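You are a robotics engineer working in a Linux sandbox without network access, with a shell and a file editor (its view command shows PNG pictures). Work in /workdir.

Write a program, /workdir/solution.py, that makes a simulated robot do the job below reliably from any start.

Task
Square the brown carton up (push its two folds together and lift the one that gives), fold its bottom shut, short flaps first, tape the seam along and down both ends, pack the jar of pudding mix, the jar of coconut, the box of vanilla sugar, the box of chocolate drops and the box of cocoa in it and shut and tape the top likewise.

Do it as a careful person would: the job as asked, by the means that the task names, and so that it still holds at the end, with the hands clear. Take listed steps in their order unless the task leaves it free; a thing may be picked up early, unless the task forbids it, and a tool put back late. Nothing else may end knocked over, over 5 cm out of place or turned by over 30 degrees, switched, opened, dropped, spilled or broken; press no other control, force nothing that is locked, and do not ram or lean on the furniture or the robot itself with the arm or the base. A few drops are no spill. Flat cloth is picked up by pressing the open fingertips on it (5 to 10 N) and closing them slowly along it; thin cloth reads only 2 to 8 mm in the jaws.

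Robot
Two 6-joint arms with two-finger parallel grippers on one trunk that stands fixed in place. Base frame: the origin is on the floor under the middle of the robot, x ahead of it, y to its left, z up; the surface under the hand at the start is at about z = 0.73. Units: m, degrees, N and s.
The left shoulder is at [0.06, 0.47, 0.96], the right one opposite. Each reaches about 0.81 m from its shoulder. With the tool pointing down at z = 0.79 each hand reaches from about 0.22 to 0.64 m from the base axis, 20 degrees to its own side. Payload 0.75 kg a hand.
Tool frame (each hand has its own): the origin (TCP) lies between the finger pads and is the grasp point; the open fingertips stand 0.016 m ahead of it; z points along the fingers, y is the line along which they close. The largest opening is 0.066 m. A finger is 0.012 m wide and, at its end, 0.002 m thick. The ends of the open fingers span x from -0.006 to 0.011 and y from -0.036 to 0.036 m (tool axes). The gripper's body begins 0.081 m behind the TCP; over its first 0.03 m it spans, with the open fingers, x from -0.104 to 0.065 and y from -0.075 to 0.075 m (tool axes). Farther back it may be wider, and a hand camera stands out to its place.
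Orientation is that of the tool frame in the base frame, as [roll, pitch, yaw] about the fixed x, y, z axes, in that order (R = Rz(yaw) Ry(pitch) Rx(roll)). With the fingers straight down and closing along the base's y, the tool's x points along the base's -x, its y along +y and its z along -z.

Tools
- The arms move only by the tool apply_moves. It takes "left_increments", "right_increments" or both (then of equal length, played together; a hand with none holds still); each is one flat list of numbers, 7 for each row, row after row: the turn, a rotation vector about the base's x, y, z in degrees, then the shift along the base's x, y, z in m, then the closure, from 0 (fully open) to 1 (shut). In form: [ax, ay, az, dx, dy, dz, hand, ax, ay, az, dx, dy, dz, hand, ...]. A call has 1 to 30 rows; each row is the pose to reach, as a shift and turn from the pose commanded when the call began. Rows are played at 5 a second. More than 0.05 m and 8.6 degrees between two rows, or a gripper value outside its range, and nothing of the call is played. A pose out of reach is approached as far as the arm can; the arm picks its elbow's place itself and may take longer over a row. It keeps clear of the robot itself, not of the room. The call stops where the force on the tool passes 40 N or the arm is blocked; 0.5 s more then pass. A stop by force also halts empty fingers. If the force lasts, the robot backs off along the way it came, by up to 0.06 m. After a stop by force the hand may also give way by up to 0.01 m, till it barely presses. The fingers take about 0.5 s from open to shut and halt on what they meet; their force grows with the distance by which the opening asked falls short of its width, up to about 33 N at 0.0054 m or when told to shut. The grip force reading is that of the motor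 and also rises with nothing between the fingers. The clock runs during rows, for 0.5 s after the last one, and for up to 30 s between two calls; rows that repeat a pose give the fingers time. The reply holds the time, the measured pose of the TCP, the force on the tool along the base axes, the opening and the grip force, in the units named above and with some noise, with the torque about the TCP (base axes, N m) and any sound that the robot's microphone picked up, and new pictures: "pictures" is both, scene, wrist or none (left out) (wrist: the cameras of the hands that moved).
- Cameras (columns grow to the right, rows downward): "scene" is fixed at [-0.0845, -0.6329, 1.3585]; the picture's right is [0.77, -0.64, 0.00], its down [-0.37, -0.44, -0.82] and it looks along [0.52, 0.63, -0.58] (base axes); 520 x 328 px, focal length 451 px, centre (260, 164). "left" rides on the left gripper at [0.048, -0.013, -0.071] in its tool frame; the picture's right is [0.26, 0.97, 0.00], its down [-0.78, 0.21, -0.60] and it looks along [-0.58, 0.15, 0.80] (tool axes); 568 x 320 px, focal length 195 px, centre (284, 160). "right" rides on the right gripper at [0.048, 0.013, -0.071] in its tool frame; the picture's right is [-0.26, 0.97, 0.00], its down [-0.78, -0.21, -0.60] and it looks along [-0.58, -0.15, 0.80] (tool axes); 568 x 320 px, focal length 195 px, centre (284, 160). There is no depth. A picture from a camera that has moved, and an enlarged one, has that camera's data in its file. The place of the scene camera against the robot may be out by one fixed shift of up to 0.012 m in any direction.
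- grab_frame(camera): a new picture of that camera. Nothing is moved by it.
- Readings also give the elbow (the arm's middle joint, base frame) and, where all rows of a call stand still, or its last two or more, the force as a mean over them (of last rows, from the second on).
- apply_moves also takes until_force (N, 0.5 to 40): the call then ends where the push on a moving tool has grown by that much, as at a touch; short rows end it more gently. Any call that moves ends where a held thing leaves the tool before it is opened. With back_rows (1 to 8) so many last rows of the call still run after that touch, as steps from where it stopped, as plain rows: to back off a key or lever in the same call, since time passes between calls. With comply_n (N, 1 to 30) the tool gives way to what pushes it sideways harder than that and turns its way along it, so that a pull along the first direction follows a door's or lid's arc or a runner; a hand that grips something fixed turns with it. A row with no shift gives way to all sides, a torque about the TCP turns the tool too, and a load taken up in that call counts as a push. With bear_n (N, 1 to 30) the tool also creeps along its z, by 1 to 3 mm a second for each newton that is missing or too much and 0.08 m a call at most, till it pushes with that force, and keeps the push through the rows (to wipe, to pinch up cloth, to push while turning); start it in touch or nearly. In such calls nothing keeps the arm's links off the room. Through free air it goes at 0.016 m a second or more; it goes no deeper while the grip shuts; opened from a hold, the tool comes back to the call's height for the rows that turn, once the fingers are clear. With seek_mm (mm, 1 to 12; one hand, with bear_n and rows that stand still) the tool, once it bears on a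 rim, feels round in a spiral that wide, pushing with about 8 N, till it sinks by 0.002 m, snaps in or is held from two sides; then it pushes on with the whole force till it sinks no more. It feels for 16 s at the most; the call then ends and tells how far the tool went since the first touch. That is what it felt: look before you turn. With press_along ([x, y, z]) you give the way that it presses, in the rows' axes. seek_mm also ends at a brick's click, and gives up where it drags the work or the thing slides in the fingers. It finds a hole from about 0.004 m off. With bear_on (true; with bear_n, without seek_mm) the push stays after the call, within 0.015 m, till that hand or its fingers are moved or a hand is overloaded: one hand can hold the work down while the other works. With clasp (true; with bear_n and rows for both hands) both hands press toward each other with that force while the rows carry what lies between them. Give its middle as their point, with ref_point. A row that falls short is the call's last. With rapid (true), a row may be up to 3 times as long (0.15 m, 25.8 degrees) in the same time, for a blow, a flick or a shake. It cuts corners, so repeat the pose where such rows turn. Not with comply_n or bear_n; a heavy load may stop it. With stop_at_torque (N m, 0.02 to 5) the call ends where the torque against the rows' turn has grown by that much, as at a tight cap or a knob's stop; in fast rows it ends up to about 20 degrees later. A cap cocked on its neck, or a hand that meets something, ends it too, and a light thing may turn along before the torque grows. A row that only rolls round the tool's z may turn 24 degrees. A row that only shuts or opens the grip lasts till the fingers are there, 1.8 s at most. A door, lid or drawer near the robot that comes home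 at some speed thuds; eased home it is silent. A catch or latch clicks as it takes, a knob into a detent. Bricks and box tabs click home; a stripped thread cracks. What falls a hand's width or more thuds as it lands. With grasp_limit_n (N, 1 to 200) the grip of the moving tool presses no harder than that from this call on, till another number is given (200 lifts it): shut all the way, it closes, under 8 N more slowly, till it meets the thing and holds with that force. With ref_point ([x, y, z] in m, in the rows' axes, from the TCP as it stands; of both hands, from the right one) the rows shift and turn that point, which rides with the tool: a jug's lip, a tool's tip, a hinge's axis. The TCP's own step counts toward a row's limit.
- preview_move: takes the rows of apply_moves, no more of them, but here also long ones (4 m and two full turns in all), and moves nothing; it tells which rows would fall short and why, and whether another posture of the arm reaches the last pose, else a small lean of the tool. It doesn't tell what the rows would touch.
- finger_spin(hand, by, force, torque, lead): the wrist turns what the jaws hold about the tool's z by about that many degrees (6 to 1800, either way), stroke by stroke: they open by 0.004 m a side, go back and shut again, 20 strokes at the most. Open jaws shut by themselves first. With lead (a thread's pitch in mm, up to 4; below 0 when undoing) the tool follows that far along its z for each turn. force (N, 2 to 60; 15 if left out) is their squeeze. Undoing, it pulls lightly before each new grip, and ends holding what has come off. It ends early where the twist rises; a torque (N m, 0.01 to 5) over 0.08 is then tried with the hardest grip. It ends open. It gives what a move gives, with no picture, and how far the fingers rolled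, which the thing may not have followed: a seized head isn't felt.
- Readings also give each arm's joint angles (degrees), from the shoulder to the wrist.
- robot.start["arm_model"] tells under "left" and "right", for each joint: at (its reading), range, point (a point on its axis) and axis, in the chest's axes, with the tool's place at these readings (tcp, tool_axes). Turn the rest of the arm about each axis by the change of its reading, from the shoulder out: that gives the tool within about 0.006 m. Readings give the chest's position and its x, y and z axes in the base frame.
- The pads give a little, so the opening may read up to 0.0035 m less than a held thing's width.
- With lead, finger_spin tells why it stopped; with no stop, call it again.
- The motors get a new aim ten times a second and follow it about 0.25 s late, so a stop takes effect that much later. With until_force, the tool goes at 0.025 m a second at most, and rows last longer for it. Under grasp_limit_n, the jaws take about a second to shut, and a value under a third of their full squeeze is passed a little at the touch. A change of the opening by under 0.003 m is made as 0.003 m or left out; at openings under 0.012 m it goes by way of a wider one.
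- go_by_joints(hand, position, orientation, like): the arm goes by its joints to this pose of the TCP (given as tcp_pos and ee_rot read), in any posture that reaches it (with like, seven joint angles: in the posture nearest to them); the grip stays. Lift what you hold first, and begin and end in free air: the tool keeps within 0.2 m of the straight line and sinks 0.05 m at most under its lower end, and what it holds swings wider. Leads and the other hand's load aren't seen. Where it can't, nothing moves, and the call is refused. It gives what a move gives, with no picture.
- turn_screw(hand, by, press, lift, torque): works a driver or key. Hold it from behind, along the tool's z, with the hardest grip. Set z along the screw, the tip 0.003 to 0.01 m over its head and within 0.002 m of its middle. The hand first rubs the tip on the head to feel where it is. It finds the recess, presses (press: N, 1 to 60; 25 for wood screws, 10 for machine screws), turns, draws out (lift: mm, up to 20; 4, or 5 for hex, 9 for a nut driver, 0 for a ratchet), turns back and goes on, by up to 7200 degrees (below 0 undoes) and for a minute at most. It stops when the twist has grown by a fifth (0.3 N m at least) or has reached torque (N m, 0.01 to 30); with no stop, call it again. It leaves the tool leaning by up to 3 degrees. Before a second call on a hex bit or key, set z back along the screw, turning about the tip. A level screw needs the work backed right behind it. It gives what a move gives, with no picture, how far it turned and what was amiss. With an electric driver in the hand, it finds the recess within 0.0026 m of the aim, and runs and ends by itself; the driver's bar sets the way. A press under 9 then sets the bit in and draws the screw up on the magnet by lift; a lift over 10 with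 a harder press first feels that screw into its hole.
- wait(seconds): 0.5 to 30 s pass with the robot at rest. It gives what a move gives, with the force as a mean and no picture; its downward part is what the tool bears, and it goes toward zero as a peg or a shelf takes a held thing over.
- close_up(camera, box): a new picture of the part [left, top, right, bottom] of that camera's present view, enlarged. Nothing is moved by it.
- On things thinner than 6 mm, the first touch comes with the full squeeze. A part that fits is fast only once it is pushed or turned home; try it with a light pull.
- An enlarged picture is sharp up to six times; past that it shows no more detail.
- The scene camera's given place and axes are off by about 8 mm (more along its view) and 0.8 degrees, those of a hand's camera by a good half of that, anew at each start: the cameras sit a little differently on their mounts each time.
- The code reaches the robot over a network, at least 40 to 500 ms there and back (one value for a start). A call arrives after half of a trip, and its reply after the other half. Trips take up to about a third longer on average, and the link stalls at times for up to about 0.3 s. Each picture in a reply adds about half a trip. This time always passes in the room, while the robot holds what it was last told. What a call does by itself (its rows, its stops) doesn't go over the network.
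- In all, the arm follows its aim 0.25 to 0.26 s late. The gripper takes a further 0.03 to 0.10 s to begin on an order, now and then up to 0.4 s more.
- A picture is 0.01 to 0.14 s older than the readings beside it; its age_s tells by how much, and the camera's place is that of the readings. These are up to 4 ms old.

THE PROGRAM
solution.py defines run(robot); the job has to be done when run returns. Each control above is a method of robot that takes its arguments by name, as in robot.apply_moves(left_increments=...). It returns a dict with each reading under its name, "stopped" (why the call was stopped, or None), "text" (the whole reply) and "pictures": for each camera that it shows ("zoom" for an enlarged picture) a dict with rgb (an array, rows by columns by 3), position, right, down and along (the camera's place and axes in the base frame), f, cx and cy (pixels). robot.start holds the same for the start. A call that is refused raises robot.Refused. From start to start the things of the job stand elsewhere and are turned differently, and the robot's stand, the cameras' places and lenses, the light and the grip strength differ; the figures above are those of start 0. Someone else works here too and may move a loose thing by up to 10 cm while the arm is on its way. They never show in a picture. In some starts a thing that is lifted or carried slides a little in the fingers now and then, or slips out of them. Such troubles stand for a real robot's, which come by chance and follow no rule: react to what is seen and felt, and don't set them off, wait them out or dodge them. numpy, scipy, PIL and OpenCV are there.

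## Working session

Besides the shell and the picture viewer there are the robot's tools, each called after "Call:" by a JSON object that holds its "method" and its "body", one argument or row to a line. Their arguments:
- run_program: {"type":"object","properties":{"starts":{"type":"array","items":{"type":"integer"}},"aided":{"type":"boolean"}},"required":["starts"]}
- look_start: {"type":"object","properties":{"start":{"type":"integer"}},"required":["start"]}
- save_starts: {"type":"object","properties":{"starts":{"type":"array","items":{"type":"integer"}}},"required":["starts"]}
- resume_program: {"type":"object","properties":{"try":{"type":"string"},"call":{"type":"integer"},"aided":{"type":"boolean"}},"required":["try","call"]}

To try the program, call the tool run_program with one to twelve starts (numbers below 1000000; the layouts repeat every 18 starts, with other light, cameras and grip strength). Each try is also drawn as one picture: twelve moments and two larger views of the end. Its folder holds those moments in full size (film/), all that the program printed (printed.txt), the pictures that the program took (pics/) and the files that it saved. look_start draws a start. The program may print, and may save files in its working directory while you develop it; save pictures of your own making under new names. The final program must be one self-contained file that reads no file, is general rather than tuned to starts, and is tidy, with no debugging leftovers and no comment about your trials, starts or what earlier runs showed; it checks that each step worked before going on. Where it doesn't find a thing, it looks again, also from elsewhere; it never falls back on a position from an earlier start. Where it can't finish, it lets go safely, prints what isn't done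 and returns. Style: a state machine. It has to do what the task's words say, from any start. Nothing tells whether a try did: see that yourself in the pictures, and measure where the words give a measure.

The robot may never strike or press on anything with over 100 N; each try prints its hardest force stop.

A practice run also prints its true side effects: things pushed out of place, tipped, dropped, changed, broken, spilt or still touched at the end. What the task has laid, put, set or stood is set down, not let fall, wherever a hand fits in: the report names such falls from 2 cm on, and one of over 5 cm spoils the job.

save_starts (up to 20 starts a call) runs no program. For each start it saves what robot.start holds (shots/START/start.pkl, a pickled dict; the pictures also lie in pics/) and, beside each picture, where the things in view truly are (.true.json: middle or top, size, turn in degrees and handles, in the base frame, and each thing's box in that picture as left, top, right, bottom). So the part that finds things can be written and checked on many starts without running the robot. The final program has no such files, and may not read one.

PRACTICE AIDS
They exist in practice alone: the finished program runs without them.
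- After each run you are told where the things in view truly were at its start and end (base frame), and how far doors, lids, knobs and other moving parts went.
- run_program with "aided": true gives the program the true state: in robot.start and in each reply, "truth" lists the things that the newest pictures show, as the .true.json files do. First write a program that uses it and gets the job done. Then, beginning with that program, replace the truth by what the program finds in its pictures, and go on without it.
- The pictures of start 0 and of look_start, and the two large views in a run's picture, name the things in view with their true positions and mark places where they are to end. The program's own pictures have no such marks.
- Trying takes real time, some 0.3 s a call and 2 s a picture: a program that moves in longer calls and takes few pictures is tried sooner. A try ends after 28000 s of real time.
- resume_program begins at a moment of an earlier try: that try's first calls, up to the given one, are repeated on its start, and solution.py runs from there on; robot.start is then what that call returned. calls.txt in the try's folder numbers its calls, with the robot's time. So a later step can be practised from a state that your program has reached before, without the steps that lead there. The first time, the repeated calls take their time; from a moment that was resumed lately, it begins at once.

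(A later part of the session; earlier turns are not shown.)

```bash
cd /workdir; wc -l src/*.py dev.py hooks.py; for n in 0 1 2 5; do echo "=== $n"; tail -n 8 runs/078_start$n/log.txt | cut -c1-220; done
```

```text
   262 src/a_geom.py
   259 src/b_rig.py
   524 src/c_vis.py
   797 src/d_job.py
     2 src/z_run.py
    49 dev.py
   115 hooks.py
  2008 total
=== 0
   sees #57 box of vanilla sugar True q 0.92/1 moved [ 0.  1. -0.] err [-6.  3.] 0.4 tilt 0
   grip #61 38.4 [-0.7  0.   0. ] |  | lag [ 1.  1. -0.] [-3. -2.  3.] F 8 2
== clear call 69 t 130 real 248 cpu 12
   sees #72 box of chocolate drops True q 0.95/1 moved [ 1.  0. -0.] err [-5.  3.] 0.4 tilt 0
   grip #75 44.3 [-1.   0.   1.8] |  | lag [ 2. -0. -1.] [-3. -2.  3.] F 8 1
== clear call 83 t 151 real 294 cpu 12
clear: the box of cocoa cannot be grasped
== END None call 85 t 154 real 299 cpu 12
=== 1
   grip #76 44.2 [-2.3  0.   0.8] |  | lag [ 0. -2. -0.] [ 1. -2.  0.] F 25 0
== clear call 84 t 146 real 271 cpu 11
   sees #87 jar of coconut True q 0.83/1 moved [-1.  0.  0.] err [-1.  3.] 0.0 tilt 0
   grip #91 52.8 [-2.6 -0.  -0.5] |  | lag [ 1. -2.  2.] [ 1. -2.  0.] F 13 1
== clear call 99 t 170 real 305 cpu 12
   sees #103 box of vanilla sugar True q 1.00/1 moved [ 1. -1. -1.] err [ 1. -2.] 0.4 tilt 0
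clear: the box of vanilla sugar is not in the fingers
== END None call 109 t 185 real 324 cpu 12
=== 2
   sees #45 jar of coconut True q 1.00/1 moved [1. 1. 0.] err [ 0. -2.] 0.0 tilt 0
   grip #48 52.2 [0.2 0.  1.8] |  | lag [ 0.  1. -2.] [ 2. -2.  7.] F 11 2
== clear call 56 t 111 real 219 cpu 11
   sees #59 box of chocolate drops True q 1.00/1 moved [ 0. -2.  1.] err [-0. -2.] 0.5 tilt 0
   grip #62 44.3 [2.  0.  0.2] |  | lag [-2. -1. -0.] [ 2. -2.  7.] F 7 2
== clear call 70 t 133 real 254 cpu 11
clear: the box of vanilla sugar cannot be grasped
== END None call 72 t 137 real 259 cpu 12
=== 5
== survey call 1 t 1 real 1 cpu 1
calibration quality 0.82 L [ 0.2  0.4 -0.1 -2.9  0.4 -0.4] [ 3. -4. -7.] R [-0.   0.1 -0.4  2.  -2.1  0.1] [ 7.  0. -0.]
   mix [3. 6.] 0.0; coconut [3. 6.] 0.0; sugar [3. 7.] -0.6; drops [2. 8.] 0.8; cocoa [1. 8.] 0.6; gun [14.  7.] 1.2
   leaflet [ 0.624 -0.14 ] -7 None edge 0.148 [ 0.43 -0.11  0.  ] [  0.41  -0.13 150.  ] [  0.37    0.028 140.   ]
== clear call 41 t 90 real 166 cpu 10
   sees #44 jar of pudding mix True q 1.00/1 moved [-1.  1.  0.] err [2. 7.] 0.0 tilt 0
clear: the jar of pudding mix is not in the fingers
== END None call 50 t 102 real 197 cpu 11
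```

```bash
cd /workdir; cat src/d_job.py
```

```text
# ---------------------------------------------------------------- the job

WORK_AREA = (0.1, 0.85, -0.85, 0.75)
ATTEMPTS = 4
# Where each of the goods goes in the carton (along and across its seam), and the hand's yaw, lean and tilt there.
SLOTS = {'jar of pudding mix': (-0.075, 0.032, 143, -28, 0), 'jar of coconut': (-0.067, -0.037, 232, -27, -3),
         'box of vanilla sugar': (-0.007, 0.028, 230, 6, -5), 'box of chocolate drops': (0.057, -0.005, 139, 9, -5),
         'box of cocoa': (0.005, -0.035, 230, -3, 3)}
AFTER_TROUBLE = {'pry': 'judge_opening', 'squeeze': 'judge_opening'}


class Grasp(NamedTuple):
    """A way to take a thing: the hand's goal in the thing's frame, and how askew the hand comes at it."""
    hand: str
    goal: Goal
    askew: np.ndarray = np.eye(3)
    cost: float = 0

    def holding(self, p, R, back=0., width=None):
        """The hand's goal when it holds the thing at that pose, or is drawn back from it."""
        axes = R @ self.goal.R
        return Goal(p + R @ self.goal.p - axes[:, 2] * back, axes, self.goal.width if width is None else width)

    def taking(self, place, back=0., width=None):
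        pivot, R = self.goal.p + self.goal.R @ FINGERTIP / 2, Rz(place[2])
        return self.holding(on_table(*place[:2]) + R @ (pivot - self.askew @ pivot), R @ self.askew, back, width)


GUN_GRASP = Grasp(RIGHT, Goal(np.array([-0.047, -0.0176, 0.024]), Ry(-53) @ DOWN @ Rz(180), 0.05))
ROLLER, ROLLER_RADIUS = np.array([0.141, -0.05, 0.029]), 0.0125


class Roller:
    """Guides the tape gun by its roller: x along the carton's seam, z up from its top."""

    def __init__(self, rig, carton):
        self.rig, self.axes, self.origin = rig, carton.axes, carton.at(0, 0, carton.hinge + CARD / 2)
        self.trim = np.zeros(3)
        rig.arm[RIGHT].lever = (ROLLER - GUN_GRASP.goal.p) @ GUN_GRASP.goal.R

    def at(self):
        p, R = self.rig.pose(RIGHT)
        return (p + R @ self.rig.arm[RIGHT].lever - self.origin) @ self.axes

    def goal(self, x, z, pitch, push=(0, 0)):
        gun = self.axes @ Rz(180) @ Ry(pitch) @ Rx(90)
        point = self.origin + self.axes @ (self.trim + [x, 0, z])
        return GUN_GRASP.holding(point - gun @ ROLLER, gun, width=0)._replace(push=self.axes @ [push[0], 0, push[1]])

    def to(self, x, z, pitch, push=(0, 0)):
        """Moves, learns how far the arm trails where it doesn't press, and tells what was heard."""
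        self.rig.heard = ''
        self.rig.go({RIGHT: self.goal(x, z, pitch, push)}, step=0.01, spin=3)
        self.trim += 0.6 * np.clip([x, 0, z] - self.at(), -0.01, 0.01) * np.equal([push[0], 0, push[1]], 0)
        note('roll', [x, z], pitch, self.at(), self.trim, np.round(push, 1), self.rig.opening(RIGHT), self.rig.heard, look=False)
        return self.rig.heard

    def lay(self, inward, level, stations, pitch, force):
        """Rolls through stations on a face, harder till the tape is heard to take; counts the rips off the roll."""
        def to(station):
            heard = self.to(*((level, station) if inward[0] else (station, level)), pitch, np.multiply(inward, force))
            return heard.count('rip')

        rips = to(stations[0])
        for wiggle in (0.005, 0, 0.005, 0):
            if inward[0] and not rips:
                force += 2.5
                rips = to(stations[0] + wiggle)
        force += 1
        return rips + sum(to(station) for station in stations[1:])


class Job:
    """The state machine. Each state is a method that returns the name of the next one."""

    def __init__(self, robot):
        self.rig = Rig(robot)
        self.sight = Sight(self.rig)
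        self.goods, self.gun = goods(), tape_gun()
        self.carton = None
        self.holding = {}
        self.troubles = {}
        self.state = 'survey'

    def run(self):
        while self.state:
            self.step()

    def step(self):
        try:
            self.state = getattr(self, self.state)()
        except Trouble as trouble:
            print(f'{self.state}: {trouble}')
            state, self.state = self.state, AFTER_TROUBLE.get(self.state, self.state)
            self.count(state)
            self.withdraw()

    def count(self, name, most=ATTEMPTS):
        self.troubles[name] = self.troubles.get(name, 0) + 1
        if self.troubles[name] > most:
            self.state = None

    def withdraw(self):
        """Gets both hands clear after trouble."""
        rig = self.rig
        for hand in HANDS:
            try:
                arm = rig.arm[hand]
                arm.adopt(rig.reading) if norm(rig.pose(hand)[0] - arm.p) > 0.03 else None
                if hand not in self.holding and 0.0015 < rig.opening(hand) < 0.01:
                    rig.grip(hand, 0.04)
                if rig.room(hand, arm.q) < 0.04:
                    rig.go(rig.by(hand, -arm.R[:, 2] * 0.02), step=0.01)
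                    rig.go(rig.by(hand, Z * 0.07 - arm.R[:, 2] * 0.04), step=0.015)
                rig.anchor(hand)
            except Trouble as trouble:
                print(f'withdrawing: {trouble}')

    # ------------------------------------------------------------ finding things

    def survey(self):
        """Finds everything on the table, and how far the arms and cameras are out."""
        rig, sight = self.rig, self.sight
        rig.obstacles = {'table top': standing_box(0.5, 0, 0, 0.5, 1, 0.09),
                         'leaflet': standing_box(0.8, -0.25, 0, 0.22, 0.4, 0.27),
                         'wall': standing_box(0.3, -1, 0, 1, 0.27, 1)}
        for hand in HANDS:
            rig.anchor(hand)
        rig.travel({LEFT: gaze(LEFT, on_table(0.45, 0.3), -10, 65, 0.4),
                    RIGHT: gaze(RIGHT, on_table(0.45, -0.42), 10, 65, 0.4)})
        views = sight.look('scene', *HANDS)
        flat = lying_carton()
        place, = Chart(views, 'brown', 0.005, (0.1, 0.75, -0.7, 0.3)).matches([np.vstack(flat)], range(-48, 49, 4))
        rim = np.array([[x, y, 0.005] for x in np.linspace(-0.125, 0.125, 4) for y in np.linspace(-0.26, 0.11, 5)
                        if abs(x) > 0.12 or abs(y + 0.075) > 0.18])
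        extra = {RIGHT: [(0.5, -0.58, -10)], LEFT: [(0.52, 0.08, -45), (0.45, 0.5, 5)]}
        for hand in (RIGHT, LEFT):
            goals = sight.telling_goals(hand, placed([rim], *place[:3])[0], 6)
            for goal in goals + [gaze(hand, on_table(x, y), azimuth, 60, 0.33) for x, y, azimuth in extra[hand]]:
                rig.travel({hand: goal})
                views += sight.look(hand)
        self.carton = Carton('lying', [*sight.calibrate(views, flat, place), 2])
        self.find_things(views)
        self.choose_places()
        return 'clear'

    def find_things(self, views):
        x, y = self.carton.origin[:2]
        options = [thing.candidates(views, (0.15, 0.8, y - 0.05, 0.65), 4 if thing.colour == 'yellow' else 1)
                   for thing in self.goods]
        apart = [fits for fits in itertools.product(*options)
                 if all(norm(a.x[:2] - b.x[:2]) > 0.04 for a, b in itertools.combinations(fits, 2))]
        if not apart:
            raise Trouble('the goods cannot be told apart')
        fits = max(apart, key=lambda fits: sum(found.quality for found in fits))
        fits += (self.gun.candidates(views, (0.15, 0.8, -0.9, y - 0.2), 3)[0],)
        for thing, found in zip(self.goods + [self.gun], fits):
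            if found.quality < 0.3:
                raise Trouble(f'the {thing.name} is not to be seen')
            thing.place = found.x
        foot = leaflet().candidates(views, (x + 0.17, 0.95, y - 0.6, y + 0.4), 5)[0].x
        leaning = Rz(foot[2]) @ Ry(LEAFLET_LEAN)
        self.rig.obstacles = {
            'leaflet': Box(on_table(*foot[:2]) + leaning @ [0.05, 0, 0.15], leaning, np.array([0.05, 0.215, 0.16])),
            'wall': standing_box(0.3, self.gun.place[1] - 0.47, 0, 1, 0.3, 1), 'carton': self.carton.box(),
            **{thing.name: thing.box() for thing in self.goods + [self.gun]}}
        self.bare = Chart(views, 'bare', 0, WORK_AREA)

    def choose_places(self):
        """Where the carton is opened, where it is shut and taped, and where it is packed."""
        bare, behind = self.bare, [self.rig.obstacles['leaflet']]
        ahead, rows = bare.xy[0, :, 0], np.median(bare.share[np.abs(bare.xy[:, 0, 1] + 0.2) < 0.4], axis=0)
        self.edge = ahead[(ahead < 0.34) & (rows < 0.4)].max(initial=0.12)
        y = max(-0.15, self.gun.place[1] + 0.4)

        def free(x, balls):
            return x < 0.405 or box_gap(np.array(balls) + [x, y, TABLE, 0], behind) > 0.015

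        far = np.arange(np.clip(self.edge + 0.16, 0.43, 0.47), 0.37, -0.01)
        x = next(x for x in far if free(x, [[0.125, v, 0.005, 0] for v in np.arange(-0.26, 0.12, 0.04)]))
        self.opening_place = np.array([x, y, 0])
        y = min(y, -0.13)
        far = np.arange(np.clip(self.edge + 0.135, 0.41, 0.455), 0.37, -0.01)
        x = next(x for x in far if free(x, [[0.135, 0.01, 0.01, 0], [0.17, -0.1, 0.16, 0.055]]))
        self.folding_place, self.work_place = np.array([x, y, 105]), np.array([x, y, 150])
        x = np.clip(self.edge + 0.13, 0.37, 0.45)
        self.packing_place = np.array([x, SHOULDER[LEFT][1] - np.sqrt(0.54 ** 2 - (x - SHOULDER[LEFT][0]) ** 2), 140])

    def viewpoint(self, hand, target, distance, other, swing=0, dips=(50, 38, 62, 28, 74)):
        """A goal in free air from which a hand's camera sees a target."""
        for more, aside, dip in itertools.product((0, 0.06, 0.12, 0.2), (0, 20, -20, 40, -40), dips):
            goal = gaze(hand, target, heading(target - SHOULDER[hand]) + swing + aside, dip, distance + more)
            q = joints_for(hand, goal.p, goal.R)
            if easy(q) and q[2] > 40 and self.rig.room(hand, q, other) > 0.04:
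                return goal
        raise Trouble(f'the {hand} hand finds no place to look from')

    def inspect(self, spread=1):
        """Measures the carton with all three cameras, from other places if need be."""
        rig, carton, views = self.rig, self.carton, []
        for distance, swing in ((0.3, 0), (0.38, 25), (0.34, -25)):
            box, goals, other = carton.box(), {}, None
            for hand in HANDS:
                goals[hand] = self.viewpoint(hand, box.centre, distance + box.half[2] / 2, other, swing)
                other = rig.arm[hand].balls(joints_for(hand, *goals[hand][:2]), OPEN)
            rig.travel(goals)
            views += self.sight.look('scene', *HANDS)
            if carton.measure(views, spread):
                rig.obstacles['carton'] = carton.box()
                return carton
        raise Trouble('the carton cannot be made out')

    def sees(self, thing, views, reach=0.16):
        """Looks for a thing where it was, then round about."""
        found = thing.fit(views, thing.place)
        if found.quality < 0.6:
            others = [other.place[:2] for other in self.goods if other is not thing and other.place is not None]
            fits = [each for each in thing.candidates(views, around(thing.place, reach + thing.size[0] / 2), 3)
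                    if all(norm(each.x[:2] - place) > 0.035 for place in others)]
            found = max(fits + [found], key=lambda each: each.quality)
        if found.quality > 0.5:
            turned = wrap(found.x[2] - thing.place[2], len(thing.yaws) * thing.yaws.step) if thing.turns else 0
            thing.place = np.r_[found.x[:2], thing.place[2] + turned]
            self.rig.obstacles[thing.name] = thing.box()
        return found.quality > 0.5

    def search(self, thing, hand):
        """Looks for a thing from farther off and from other sides."""
        rig, views = self.rig, self.sight.look('scene')
        for swing in (0, 35, -35):
            other = rig.arm[OTHER[hand]].balls(rig.arm[OTHER[hand]].q)
            rig.travel({hand: self.viewpoint(hand, on_table(*thing.place[:2]), 0.3, other, swing, (65, 50, 40))})
            views += self.sight.look(hand)
            if len(views) > 2 and self.sees(thing, views, 0.25):
                return
        raise Trouble(f'the {thing.name} is not to be seen')

    # ------------------------------------------------------------ handling the goods

    def grasps(self, thing, hand, leans=(0, 12, -12, 25, -25, 38, -38), skews=(0, 12, -12, 24, -24), tilts=(0,)):
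        """The ways in which a hand can take one of the goods, the best first."""
        length, width, height = thing.size
        lines = itertools.product((0, 180), skews, tilts) if thing.turns else [(a, 0, 0) for a in range(0, 360, 20)]
        middle, found = Z * (height - (0.02 if height < 0.05 else 0.024)), []
        for (line, skew, tilt), lean in itertools.product(lines, leans):
            R, opening = Rz(line) @ Ry(lean) @ DOWN, min(OPEN, width + 0.022 + (abs(skew) + abs(tilt)) / 2000)
            grasp = Grasp(hand, tips(middle + R[:, 2] * abs(lean) / 6000, R, opening), Rz(skew) @ Rx(tilt))
            path = [grasp.taking(thing.place, back) for back in (0.07, 0.03, 0)]
            room, spare = self.rig.rate(hand, path + [shifted(path[-1], Z * 0.07)], ignore=[thing.name])
            if room > 0.002 and spare > 8:
                q = joints_for(hand, *path[-1][:2])
                cost = (abs(lean) + abs(skew) * 1.5 + abs(tilt) * 2 + abs(q[5]) / 8 + abs(q[3]) / 4
                        + max(0, 25 - spare) * 2 + max(0, 0.014 - room) * 4000 + max(0, 20 - q[4]))
                found.append(grasp._replace(cost=cost))
        return sorted(found, key=lambda grasp: grasp.cost)

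    def pick(self, thing, choose):
        """Takes a thing by the first grasp that choose() gives, after a last look from just over it."""
        rig = self.rig
        for _ in range(4):
            grasp, was = first(choose(), f'the {thing.name} cannot be grasped'), thing.place
            hand = grasp.hand
            rig.travel({hand: grasp.taking(was, 0.07, OPEN)}, settle=1)
            if not self.sees(thing, self.sight.look(hand)):
                self.search(thing, hand)
            elif norm(thing.place[:2] - was[:2]) < 0.012 and abs(thing.place[2] - was[2]) < 10:
                break
        else:
            raise Trouble(f'the {thing.name} does not stay where it is')
        rig.go({hand: grasp.taking(thing.place, 0.035)}, step=0.015, settle=1)
        rig.go({hand: grasp.taking(thing.place)}, step=0.012)
        if norm(rig.pose(hand)[0] - rig.arm[hand].p) > 0.012 or abs(rig.grip(hand, 0) - thing.waist) > 0.009:
            rig.grip(hand, OPEN)
            raise Trouble(f'the {thing.name} is not in the fingers')
        off = (rig.pose(hand)[0] - rig.arm[hand].p) @ rig.arm[hand].R * [1, 0, 1]
        note('grip', rig.opening(hand), off, look=False)
        grasp = grasp._replace(goal=shifted(grasp.goal, grasp.goal.R @ off))
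        del rig.obstacles[thing.name]
        rig.arm[hand].load = moved(thing.balls, -grasp.goal.p @ grasp.goal.R, grasp.goal.R.T)
        self.holding[hand] = thing
        rig.go(rig.by(hand, Z * 0.07), step=0.015)
< truncated lines 282-507 >
... / 5, hand, path))
        merit, hand, path = max(plans, key=lambda plan: plan[0])
        note('merit', merit, hand, look=False)
        self.stand_by(OTHER[hand])
        rig.travel({hand: path[0]}, settle=1)
        rig.go({hand: path[1]}, step=0.015)
        note('pinch', rig.grip(hand, 0))
        rig.go(*[{hand: goal} for goal in path[2:-1]], step=0.012, spin=4)
        rig.grip(hand, 0.045)
        rig.go({hand: path[-1]}, step=0.02)
        carton.numbers[:3] = place
        rig.obstacles['carton'] = carton.box()
        return True

    def fold_shorts(self):
        """Creases both short flaps well past level, so that they spring back to just over it."""
        if self.shift(self.folding_place):
            return 'fold_shorts'
        rig, carton = self.rig, self.carton
        most = 130 if carton.rest == 'bottom up' else 112

        def press(angle, force=0, rise=0.):
            goals = {}
            for hand, out, roll in ((LEFT, X, -45), (RIGHT, -X, 45)):
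                R = tool(heading(carton.axes @ -out), np.interp(angle, [0, 130], [50, 65]), roll)
                goals[hand] = tips(carton.on_flap(out, angle, 0.052, 0.004) + Z * rise, R, 0,
                                   -force * carton.flap_axes(out, angle)[1])
            return goals

        rig.travel(press(-28, 0, 0.05))
        rig.go(press(-28), settle=1)
        rig.go(*[press(angle, np.interp(angle, [0, 25], [0, 5])) for angle in np.linspace(-20, most, 19)])
        note('creased')
        rig.wait(12)
        rig.go(*[press(angle) for angle in (most - 10, 100, 85, 70, 55)], press(40, 0, 0.04))
        note('rest')
        carton.numbers[4:6] = most * 0.6
        return 'fold_longs'

    def fold_longs(self):
        """The right hand keeps both short flaps down till the first long flap lies over them."""
        if self.shift(self.work_place):
            return 'fold_longs'
        rig, carton = self.rig, self.carton
        t, n, _ = carton.axes.T
        rest = 78 if carton.rest == 'bottom up' else 68
        depth = (LENGTH / 2 - FLAP * sin(rest) - 0.0308) / FINGER_TAPER

        def between(angle, width=None, rise=0., force=0):
            """The right fingers wedged between the edges of the short flaps."""
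            wedged = 2 * (LENGTH / 2 - FLAP * sin(angle) - FINGER_TAPER * depth + 0.0022)
            point = carton.at(0, 0.042, carton.hinge - CARD + FLAP * cos(angle) - depth + rise)
            return {RIGHT: tips(point, carton.axes @ Rz(87) @ DOWN, width or wedged, -Z * force)}

        def bent(out, angle):
            return np.clip((angle - carton.angle(out)) / 40, 0, 1)

        def far(angle, width=OPEN, against=0, force=8):
            """One left finger on the far flap; when that is down, the other one lies against the wall."""
            push = n * against - carton.flap_axes(-Y, angle)[1] * force * bent(-Y, angle)
            point = carton.on_flap(-Y, angle, np.interp(angle, [50, 90], [0.057, 0.047]), 0.004) + t * 0.04
            return {LEFT: finger(point, tool(carton.yaw + 145, 46, -28), width, push)}

        def near(angle, force=7):
            push = -carton.flap_axes(Y, angle)[1] * force * bent(Y, angle)
            return {RIGHT: tips(carton.on_flap(Y, angle, 0.058, 0.004) + t * 0.025, tool(carton.yaw - 90, 50), 0, push)}

        rig.travel({**between(rest, 0.04, 0.085), LEFT: shifted(far(carton.angle(-Y) - 15)[LEFT], -n * 0.025)})
        rig.go(between(rest, 0.04, 0.025), settle=1)
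        rig.go(between(rest, 0.04), step=0.01, settle=1)
        rig.go(between(rest), rows=3)
        rig.go(*[between(angle, force=3) for angle in range(rest + 3, 94, 3)])
        note('down', rig.opening(RIGHT))
        rig.go(*map(far, np.arange(carton.angle(-Y) - 15, 98, 8)), far(98), far(98, 0.056))
        note('far', rig.opening(LEFT))
        self.check_flat(LEFT, rig.tip(LEFT) - rig.arm[LEFT].R[:, 1] * 0.028)
        rig.go(between(92, 0.04), between(92, 0.04, 0.11))
        rig.travel({RIGHT: shifted(near(carton.angle(Y) - 15)[RIGHT], n * 0.025)})
        rig.go(*[{**near(angle), **far(98, 0.056, 5 * cos(angle) * bent(Y, angle))}
                 for angle in (*np.arange(carton.angle(Y) - 15, 97, 7), 98)])
        note('near')
        self.check_flat(RIGHT, rig.tip(RIGHT))
        rig.wait(10)
        rig.go(*[{**near(angle, 0), **far(angle, force=0)} for angle in (95, 80, 65, 50, 30)], step=0.012)
        rig.go({**rig.by(LEFT, Z * 0.07), **rig.by(RIGHT, Z * 0.07)})
        carton.numbers[4:] = 88, 88, 53, 53
        rig.obstacles['carton'] = carton.box()
        return 'fetch_gun'

    def check_flat(self, hand, fingertip):
        note('flat', fingertip[2] - TABLE - self.carton.hinge, look=False)
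        if fingertip[2] > TABLE + self.carton.hinge + 0.018:
            raise Trouble(f'the flap under the {hand} hand does not go down')

    # ------------------------------------------------------------ taping

    def gun_grasps(self, place, slack):
        """Ways to come at the tape gun's handle, turned by up to `slack`, the best first."""
        found = []
        for skew, tilt in itertools.product(np.linspace(-slack, slack, 7), (6, 11, 16)):
            grasp = GUN_GRASP._replace(askew=Rz(skew) @ Ry(tilt))
            down = grasp.taking(place)
            path = [grasp.taking(place, back) for back in (0.07, 0.05, 0.025)] + [shifted(down, Z * z) for z in (0, 0.03, 0.06, 0.09)]
            room, spare = self.rig.rate(RIGHT, path, ignore=[self.gun.name])
            if room > 0 and spare > 3:
                found.append(grasp._replace(cost=abs(skew) / 2 + tilt / 3 - min(spare, 16)))
        return sorted(found, key=lambda grasp: grasp.cost)

    def fetch_gun(self):
        self.inspect([3, 1, 1, 8, 8])
        self.pick(self.gun, lambda: self.gun_grasps(self.gun.place, 12))
        return 'hold_shut'

    def hold_shut(self):
        """The left fingertips press both long flaps down, at the near end of the seam."""
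        rig, carton = self.rig, self.carton

        def astride(height, width, force=0):
            return {LEFT: tips(carton.at(0.085, 0, carton.hinge + height), tool(carton.yaw + 180, 42), width, -Z * force)}

        rig.travel({**astride(0.08, OPEN), RIGHT: Roller(rig, carton).goal(-0.15, 0.075, 70)})
        rig.go(astride(0.048, OPEN), settle=1)
        rig.go(astride(0.028, 0.06, 3), astride(0.014, 0.04, 8), astride(0.002, 0.028, 16), step=0.006)
        note('held')
        self.check_flat(LEFT, rig.tip(LEFT))
        return 'tape'

    def tape(self):
        """One strip: up the far wall, along the seam and down the near wall, where the blade cuts it."""
        rig, carton = self.rig, self.carton
        roller, t, end = Roller(rig, carton), carton.axes[:, 0], LENGTH / 2 + CARD + ROLLER_RADIUS

        def aside(height, force=0):
            return {LEFT: tips(carton.at(0.02, -0.052, carton.hinge + height), tool(carton.yaw + 125, 34, -20), 0, -Z * force)}

        roller.to(-end - 0.02, 0.02, 70)
        roller.to(-end - 0.01, -0.048, 70)
        rig.go({LEFT: Goal(push=-t * 3 - Z * 16)})
        rips = [roller.lay((1, 0), -end, (-0.048, -0.032, -0.018, -0.005), 70, 11)]
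        rig.go({LEFT: Goal(push=-Z * 16)})
        roller.to(-end - 0.006, 0, 70)
        roller.to(-end - 0.003, 0.026, 70)
        roller.to(-0.105, 0.022, 70)
        rips.append(roller.lay((0, -1), ROLLER_RADIUS - 0.002, np.arange(-0.105, -0.02, 0.02), 70, 7))
        note('begun')
        rig.go(rig.by(LEFT, Z * 0.03), rig.by(LEFT, Z * 0.08 + t * 0.05 - carton.axes[:, 1] * 0.08), step=0.015)
        rips.append(roller.lay((0, -1), ROLLER_RADIUS - 0.002, np.arange(-0.002, 0.11, 0.022), 65, 7))
        rig.travel(aside(0.04))
        rig.go(aside(0.01), aside(0.002, 16), step=0.008)
        roller.to(0.112, 0.024, 60)
        roller.to(end + 0.01, 0.02, 30)
        roller.to(end + 0.006, -0.008, 30)
        rips.append(roller.lay((-1, 0), end - 0.004, (-0.008, -0.024, -0.04, -0.056), 30, 7))
        roller.to(end - 0.004, -0.06, 52, (-8, 0))
        roller.to(end + 0.025, -0.05, 45)
        roller.to(end + 0.03, 0.08, 45)
        rig.go(rig.by(LEFT, Z * 0.06))
        note('taped', rips)
        carton.numbers[4:] = 90
        rig.obstacles['carton'] = carton.box()
        return 'stow_gun'

    def stow_gun(self):
        rig, plans = self.rig, []
        for skew in range(-18, 19, 3):
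            place = self.gun.place + [0, 0, skew]
            down = GUN_GRASP.holding(on_table(*place[:2]), Rz(place[2]), width=0)
            away = GUN_GRASP.holding(on_table(*place[:2]), Rz(place[2]), 0.07)
            spare = rig.rate(RIGHT, [shifted(down, Z * z) for z in (0.08, 0.05, 0.025, 0)] + [away])[1]
            plans.append((min(spare, 16) - abs(skew) / 3, place, down, away))
        _, place, down, away = max(plans, key=lambda plan: plan[0])
        rig.travel({RIGHT: shifted(down, Z * 0.08)}, settle=1)
        rig.go({RIGHT: shifted(down, Z * 0.015)}, step=0.015)
        rig.go({RIGHT: shifted(down, -Z * 0.002)}, step=0.006)
        self.let_go(RIGHT, 0.05)
        self.gun.place = place
        rig.obstacles[self.gun.name] = self.gun.box()
        rig.go({RIGHT: away}, step=0.02)
        return 'tip_over' if self.carton.rest == 'bottom up' else None

    # ------------------------------------------------------------ turning the carton over

    def tip_over(self):
        """A quarter turn, with the long walls clasped between the fingertips of both hands."""
        rig, carton = self.rig, self.inspect([3, 1, 1, 1, 1])
        start, before = carton.numbers[:3], 0 if carton.rest == 'bottom up' else 90

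        def clasp(hand, part, gap=0., force=0, lift=0.012):
            x, y, yaw = start + (end - start) * part
            tilt, axes, out = before + 90 * part, Rz(yaw) @ Ry(-90 * part), Y * MIRROR[hand]
            middle = on_table(x, y) + Z * (0.1135 * sin(tilt) + max(0.1255 * cos(tilt), -0.0525 * cos(tilt)) + lift)
            R = axes @ Ry(swing) @ frame(-out * cos(lean) - X * sin(lean), Z * side)
            return tips(middle + axes @ out * (WIDTH / 2 + CARD + gap), R, OPEN, -axes @ out * force)

        end = self.packing_place if before else np.array([max(0.41, self.packing_place[0]), -0.03, 175])
        paths = {}
        for hand in HANDS:
            plans = []
            for lean, swing, side in itertools.product((10, 20, 30, 40), range(-60, 16, 15), (1, -1)):
                path = ([clasp(hand, 0, 0.028, 0, 0), clasp(hand, 0, 0.008, 0, 0), clasp(hand, 0, 0, 9, 0)]
                        + [clasp(hand, part, 0, 9) for part in np.linspace(0, 1, 10)]
                        + [clasp(hand, 1, 0, 9, -0.002), clasp(hand, 1, 0.008, 0, 0), clasp(hand, 1, 0.028, 0, 0.01)])
                room, spare = rig.rate(hand, path, ignore=['carton'])
                plans.append((min(room, 0.02) * 1000 + min(spare, 20) - lean / 4, path, lean, swing, side))
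            note('best', *np.array(max(plans, key=lambda plan: plan[0]), object)[[0, 2, 3, 4]], look=False)
            paths[hand] = max(plans, key=lambda plan: plan[0])[1]
        keys = [dict(zip(HANDS, goals)) for goals in zip(*paths.values())]
        rig.travel(keys[0])
        rig.go(keys[1], settle=1)
        rig.go(keys[2], rows=4)
        note('clasped')
        rig.go(*keys[3:-3], step=0.012)
        note('turned')
        rig.go(*keys[-3:], step=0.006)
        note('released')
        self.carton = Carton('upright' if before else 'on its side', [*end, 0, 0, 0, 0, 0])
        rig.obstacles['carton'] = self.carton.box()
        return 'splay' if before else 'tip_over'

    # ------------------------------------------------------------ packing

    def splay(self):
        """Bends both long flaps outward, each with one finger, to make room for the hand."""
        if self.shift(self.packing_place):
            return 'splay'
        rig, carton = self.rig, self.carton
        if max(carton.numbers[6:]) < -25:
            return 'pack'
        self.count('bend')

        def hook(hand, angle, force=0, back=0.):
            out = Y * MIRROR[hand]
            R = carton.axes @ Ry(lean) @ frame(-Z * cos(tilt) - out * sin(tilt), out * side)
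            point = carton.on_flap(out, angle, 0.054, -0.002) + R[:, 1] * side * 0.025 - R[:, 2] * back
            return tips(point, R, 0.05, carton.flap_axes(out, angle)[1] * force)

        paths = {}
        for hand in HANDS:
            plans, now = [], carton.angle(Y * MIRROR[hand])
            for lean, tilt, side in itertools.product((0, 15, 30, -15), (25, 35), (1, -1)):
                path = ([hook(hand, now + 27, 0, 0.05), hook(hand, now + 27)]
                        + [hook(hand, now + (-72 - now) * part, 8 * min(1, part * 3)) for part in np.linspace(0, 1, 10)]
                        + [hook(hand, -55), hook(hand, -20), hook(hand, -15, 0, 0.06)])
                room, spare = rig.rate(hand, path, ignore=['carton'])
                plans.append((min(room, 0.02) * 1000 + min(spare, 20) - abs(lean) / 5 - tilt / 5, path, lean, tilt, side))
            note('best', *np.array(max(plans, key=lambda plan: plan[0]), object)[[0, 2, 3, 4]], look=False)
            paths[hand] = max(plans, key=lambda plan: plan[0])[1]
        keys = [dict(zip(HANDS, goals)) for goals in zip(*paths.values())]
        rig.travel(keys[0], settle=1)
        rig.go(*keys[1:-3], step=0.01)
        note('bent')
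        rig.wait(5)
        rig.go(*keys[-3:], step=0.012)
        carton.numbers[6:] = -38
        rig.obstacles['carton'] = carton.box()
        return 'splay'

    def pack(self):
        """Sets the next of the goods down in its place in the carton, while the right hand's camera looks on."""
        rig, carton = self.rig, self.carton
        thing = next((thing for thing in self.goods if thing.place is not None), None)
        if thing is None:
            return 'fold_shorts'
        a, n, yaw, lean, tilt = SLOTS[thing.name]
        grasp = self.pick(thing, lambda: self.grasps(thing, LEFT, leans=[lean]))

        def over(height, width=0.):
            R = carton.axes @ Rz(yaw) @ Rx(tilt) @ Ry(lean) @ DOWN @ grasp.goal.R.T
            return {LEFT: grasp.holding(carton.at(a, n, 2 * CARD + height), R, width=width)}

        rig.travel(over(0.19), settle=1)
        self.check_hold(LEFT)
        if not carton.measure(self.sight.look('scene', *HANDS), [1, 3, 3, 5, 5]):
            raise Trouble('the carton cannot be made out')
        rig.go(over(0.19), over(0.075), settle=1)
        rig.go(over(0.003), step=0.012)
        note('lowered', rig.opening(LEFT))
        if rig.pose(LEFT)[0][2] > rig.arm[LEFT].p[2] + 0.012:
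            raise Trouble(f'the {thing.name} does not go down')
        rig.go(over(-0.002), step=0.005)
        self.let_go(LEFT, min(OPEN, thing.waist + 0.013))
        thing.place = None
        rig.go(over(0.06, None), over(0.17, None))
        packed(self, thing)
        return 'pack'


def first(options, complaint):
    if not options:
        raise Trouble(complaint)
    return options[0]
```

```bash
cd /workdir; sed -n 280,510p src/d_job.py
```

```text
        self.holding[hand] = thing
        rig.go(rig.by(hand, Z * 0.07), step=0.015)
        self.check_hold(hand)
        return grasp

    def check_hold(self, hand):
        if self.rig.opening(hand) < 0.015:
            raise Trouble(f'the {self.holding[hand].name} has slipped from the fingers')

    def let_go(self, hand, width):
        self.rig.grip(hand, width)
        self.rig.arm[hand].load, self.rig.arm[hand].lever = np.zeros((0, 4)), np.zeros(3)
        return self.holding.pop(hand)

    def in_the_way(self, thing):
        x, y = thing.place[:2]
        return y < self.packing_place[1] + 0.23 or norm(thing.place[:2] - SHOULDER[LEFT][:2]) > 0.56

    def free_spots(self, thing, hand):
        """Bare spots for a thing: out of the way, or, from the right hand, within the left one's reach."""
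        others = [box for name, box in self.rig.obstacles.items() if name != thing.name]
        spots = []
        for x, y in itertools.product(np.arange(self.edge + 0.05, 0.6, 0.02), np.arange(-0.1, 0.68, 0.02)):
            reach = norm([x, y] - SHOULDER[LEFT][:2])
            suits = (0.27 < reach < 0.52 and y > self.packing_place[1] + 0.26) if hand == LEFT else (
                reach < 0.64 and norm([x, y] - SHOULDER[RIGHT][:2]) < 0.66)
            if suits:
                gap = box_gap(np.array([[x, y, TABLE + 0.01, 0.04]]), others)
                if gap > 0.01 and (hand == RIGHT or self.bare.around(x, y, 0.045).mean() > 0.8):
                    spots.append((y * 0.3 + abs(reach - 0.42) * 0.5 + max(0, 0.045 - gap) * 8, x, y))
        return [spot[1:] for spot in sorted(spots)]

    def clear(self):
        """Puts one of the goods aside that stand where the carton is to be worked on."""
        rig = self.rig
        waiting = [thing for thing in self.goods if thing.place is not None and self.in_the_way(thing)]
        if not waiting:
            return 'position'
        waiting.sort(key=lambda thing: norm(thing.place[:2] - SHOULDER[LEFT][:2]))
        for tilts, hand, thing in itertools.product(((0,), (10, -10, 20, -20)), HANDS, waiting):
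            if self.grasps(thing, hand, tilts=tilts):
                break
        self.stand_by(OTHER[hand])
        grasp = self.pick(thing, lambda: self.grasps(thing, hand, tilts=tilts))
        held_yaw = heading(rig.arm[hand].R @ grasp.goal.R.T @ X)
        for (x, y), more in itertools.product(self.free_spots(thing, hand), (0, 30, -30, 60, -60)):
            yaw = held_yaw + heading([x, y] - SHOULDER[hand][:2]) - heading(rig.arm[hand].p - SHOULDER[hand]) + more
            down = grasp.holding(on_table(x, y), Rz(yaw), width=0)
            away = grasp.holding(on_table(x, y), Rz(yaw), 0.07)
            room, spare = rig.rate(hand, [shifted(down, Z * 0.06), shifted(down, Z * 0.015)._replace(width=OPEN), away])
            if room > 0.012 and spare > 12:
                break
        else:
            raise Trouble(f'there is no room for the {thing.name}')
        rig.travel({hand: shifted(down, Z * 0.06)}, settle=1)
        self.check_hold(hand)
        rig.go({hand: shifted(down, Z * 0.01)}, step=0.015)
        rig.go({hand: shifted(down, -Z * 0.002)}, step=0.006)
        thing.place = np.array([x, y, yaw])
        self.let_go(hand, grasp.goal.width)
        rig.obstacles[thing.name] = thing.box()
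        rig.go({hand: away}, step=0.02)
        return 'clear'

    def stand_by(self, hand):
        """Takes a hand back to its own side."""
        p = SHOULDER[hand] + [0.28, 0.03 * MIRROR[hand], 0.03]
        if norm(self.rig.arm[hand].p - p) > 0.16:
            self.rig.travel({hand: Goal(p, tool(0, 80))})

    # ------------------------------------------------------------ squaring the carton up

    def position(self):
        """Slides the flat carton, under two fingertips, to where both hands have room."""
        rig, carton = self.rig, self.inspect()
        error = self.opening_place - carton.numbers[:3]
        if norm(error[:2]) < 0.015 and abs(error[2]) < 5:
            return 'pry'
        self.count('slide')
        self.stand_by(LEFT)

        def press(part, height, force=0):
            x, y, yaw = carton.numbers[:3] + error * [min(1, part * 1.3), min(1, part * 1.3), part]
            return {RIGHT: tips(on_table(x, y) + Rz(yaw) @ [0, -0.09, height], Rz(yaw) @ DOWN, OPEN, -Z * force)}

        rig.travel(press(0, 0.04), settle=1)
        rig.go(press(0, 0.012), press(0, 0.005, 7), step=0.008)
        rig.go(*[press(part, 0.005, 7) for part in (0.25, 0.5, 0.75, 1)], step=0.012, spin=3)
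        rig.go(press(1, 0.02), press(1, 0.07))
        carton.numbers[:3] = self.opening_place
        rig.obstacles['carton'] = carton.box()
        return 'position'

    def pry(self):
        """One fingertip pins the lower layer by the strip of flap that it shows; another lifts the right fold."""
        rig, carton = self.rig, self.carton
        at, v = carton.at, carton.axes[:, 1]
        lifting = frame(v * cos(52) - Z * sin(52), v)

        def pin(x, z, force=0):
            return {LEFT: tips(at(x, -0.005, z) + pinning[:, 0] * 0.005, pinning, 0, -Z * force)}

        def wedge(y, z):
            return {RIGHT: finger(at(-0.11, y, z), lifting)}

        def lift(angle, under=0.018):
            return wedge(-0.11 - WIDTH * cos(angle) + under, WIDTH * sin(angle) - 0.008)

        for dip, lean, most in ((48, 6, 47), (52, 7, 46), (56, 8, 44)):
            pinning = Rz(22) @ frame(-v * cos(dip) - Z * sin(dip), v) @ Ry(-lean)
            if rig.rate(LEFT, [pin(-0.134, z)[LEFT] for z in (0.05, 0)])[1] > 10:
                break
        rig.travel({**pin(-0.134, 0.05), **wedge(-0.277, 0.05)})
        rig.go({**pin(-0.134, 0.012), **wedge(-0.277, 0.012)}, settle=1)
        rig.go({**pin(-0.134, -0.003), **wedge(-0.277, -0.002)}, step=0.005)
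        table, ground = rig.tip(LEFT)[2] - TABLE, (rig.tip(RIGHT) - lifting[:, 1] * OPEN / 2)[2] - TABLE
        rig.go(pin(-0.133, table + 0.011), pin(-0.13, table + 0.006), step=0.004, settle=3)
        note('over', (rig.tip(LEFT) - pinning[:, 0] * 0.005 - carton.origin) @ carton.axes - Z * table, ground, look=False)
        rig.go(pin(-0.1205, table + 0.006), step=0.004)
        rig.go(pin(-0.121, table + 0.003, 20), rows=3)
        note('pin', (rig.tip(LEFT) - pinning[:, 0] * 0.005 - carton.origin) @ carton.axes - Z * table)
        if rig.tip(LEFT)[2] < TABLE + table + 0.006:
            rig.go(wedge(-0.252, ground), lift(10, 0.012), lift(20), lift(30), lift(40), lift(most, 0.014), step=0.006)
            note('lifted')
            rig.wait(4)
            rig.go(lift(40, 0.01), lift(30, 0), lift(22, -0.025), step=0.01)
        rig.go(wedge(-0.29, 0.1), step=0.02)
        rig.go(pin(-0.128, 0.012), pin(-0.14, 0.06), step=0.012)
        carton.numbers[3] = 12
        rig.obstacles['carton'] = carton.box()
        return 'judge_opening'

    def judge_opening(self):
        opened = self.inspect(15).numbers[3]
        following = 'position' if opened < 7 else 'squeeze' if opened < 86 else 'stand'
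        self.count('to ' + following)
        return following if self.state else None

    def squeeze(self):
        """Pushes the two folds together, on past square, and holds them there, since they spring back."""
        rig, carton = self.rig, self.carton
        opened, v = carton.numbers[3], carton.axes[:, 1]

        def stop(y, z):
            return {LEFT: tips(carton.at(0, y, z), frame(-v * cos(52) - Z * sin(52), v))}

        def astride(angle, inward=0., lower=0.):
            y = -0.11 - WIDTH * cos(angle) - CARD * sin(angle) + 0.02 / np.tan(np.radians(max(angle, 72)))
            return {RIGHT: finger(carton.at(0, y + inward, WIDTH * sin(angle) - 0.013 - lower),
                                  frame(v * cos(72) - Z * sin(72), v))}

        def both(angle):
            return {**stop(*np.array([0.111, -0.003]) + np.multiply([0.06, 0.04], np.interp(angle, [92, 110], [0, 1]))),
                    **astride(angle, np.interp(angle, [15, 30, 90, 110], [0.005, 0.012, 0.006, 0]),
                              np.interp(angle, [60, 90], [0, 0.014]))}

        rig.travel({**stop(0.13, 0.06), **astride(opened, -0.022, -0.06)}, settle=1)
        rig.go({**stop(0.125, 0.002), **astride(opened, -0.022)}, step=0.015)
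        rig.go(both(opened), step=0.006)
        rig.go(*map(both, np.arange(opened + 3, 122, 3)))
        for angle in range(123, 140, 3):
            if rig.tip(RIGHT)[2] < TABLE + 0.121 or norm(rig.reading['right_wrist_force']) > 32:
                break
            rig.go(both(angle))
        rig.wait(24)
        rig.go(*[astride(angle, 0, 0.005) for angle in range(131, 85, -4)], astride(80, 0, -0.01), astride(78, 0, -0.05))
        carton.numbers[3] = 91
        rig.obstacles['carton'] = carton.box()
        return 'judge_opening'

    def stand(self):
        """Takes the carton by its upper bottom flap and stands it bottom up."""
        rig, carton = self.rig, self.carton
        self.stand_by(LEFT)
        crease = np.array([-0.0505, -WIDTH * cos(carton.numbers[3]), 0.1555])
        middle, place = np.array([0, crease[1] / 2, 0.0785]), self.folding_place

        def carry(tilt, width=0., back=0., lift=0.012):
            axes = Rz(carton.yaw + (place[2] - 90 - carton.yaw) * tilt / 90) @ Ry(tilt)
            flap, start = Ry(np.interp(tilt, [0, 30, 60, 90], [18, 0, 0, bend])), carton.at(*middle)
            centre = start + (on_table(*place[:2]) - start) * tilt / 90
            centre[2] = TABLE + 0.1255 * sin(tilt) + 0.0785 * cos(tilt) + lift
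            R = flap @ frame(Rz(azimuth) @ X, side)
            return tips(centre + axes @ (crease - middle + flap @ [-0.04, 0, 0] - R[:, 2] * back), axes @ R, width)

        plans = []
        for azimuth, side, bend in itertools.product((0, 15, 30), (-Z, Z), (0, -6, -12)):
            reach = [carry(0, 0.045, 0.055, 0.03), carry(0, 0.045, 0.055, 0), carry(0, 0.045, 0, 0)]
            swing = [carry(tilt) for tilt in range(5, 91, 5)]
            away = carry(90, 0.04, 0.045, 0)
            room, spare = rig.rate(RIGHT, reach + swing + [away], ignore=['carton'])
            plans.append((min(room, 0.015) * 1000 + min(spare, 20) - azimuth / 10 + bend / 3, reach, swing, away))
        merit, reach, swing, away = max(plans, key=lambda plan: plan[0])
        note('merits', np.round([plan[0] for plan in plans]), look=False)
        rig.travel({RIGHT: reach[0]})
        rig.go({RIGHT: reach[1]}, settle=1)
        rig.go({RIGHT: reach[2]}, step=0.015)
        note('pinch', rig.grip(RIGHT, 0))
        rig.go(*[{RIGHT: goal} for goal in swing])
        note('hanging')
        rig.go(rig.by(RIGHT, -Z * 0.014), step=0.005)
        rig.grip(RIGHT, 0.04)
        rig.go({RIGHT: away}, step=0.015)
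        self.carton = Carton('bottom up', [*place, 0, 0, 0, 0, 0])
        rig.obstacles['carton'] = self.carton.box()
        return 'fold_shorts'

    # ------------------------------------------------------------ shutting an end

    def shift(self, place):
        """Takes the standing carton to a place by one of its long flaps; False if it is there already."""
        rig, carton = self.rig, self.inspect([3, 6, 6, 8, 8])
        error = place - carton.numbers[:3]
        if norm(error[:2]) < 0.018 and abs(error[2]) < 6:
            return False
        self.count(f'shift {carton.rest}', 8)

        def carry(part, lift, width=0., back=0.):
            there = Carton(carton.rest, [*(carton.numbers[:3] + error * part), *carton.numbers[3:]])
            R = there.axes @ Rx(carton.angle(out) * out[1]) @ Ry(lean) @ Rz(roll) @ DOWN
            return tips(there.on_flap(out, carton.angle(out), 0.04) + Z * lift - R[:, 2] * back, R, width)

        plans = []
        for hand, out, roll, lean in itertools.product(HANDS, (Y, -Y), (0, 180), (0, 15, -15, 30, -30)):
            path = ([carry(0, 0, 0.05, 0.055), carry(0, 0, 0.05)] + [carry(part, 0.006) for part in np.linspace(0, 1, 6)]
                    + [carry(1, -0.002), carry(1, 0, 0.045, 0.055)])
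            room, spare = rig.rate(hand, path, ignore=['carton'])
            plans.append((min(room, 0.02) * 1000 + min(spare, 25) - abs(lean) / 5, hand, path))
        merit, hand, path = max(plans, key=lambda plan: plan[0])
        note('merit', merit, hand, look=False)
        self.stand_by(OTHER[hand])
```

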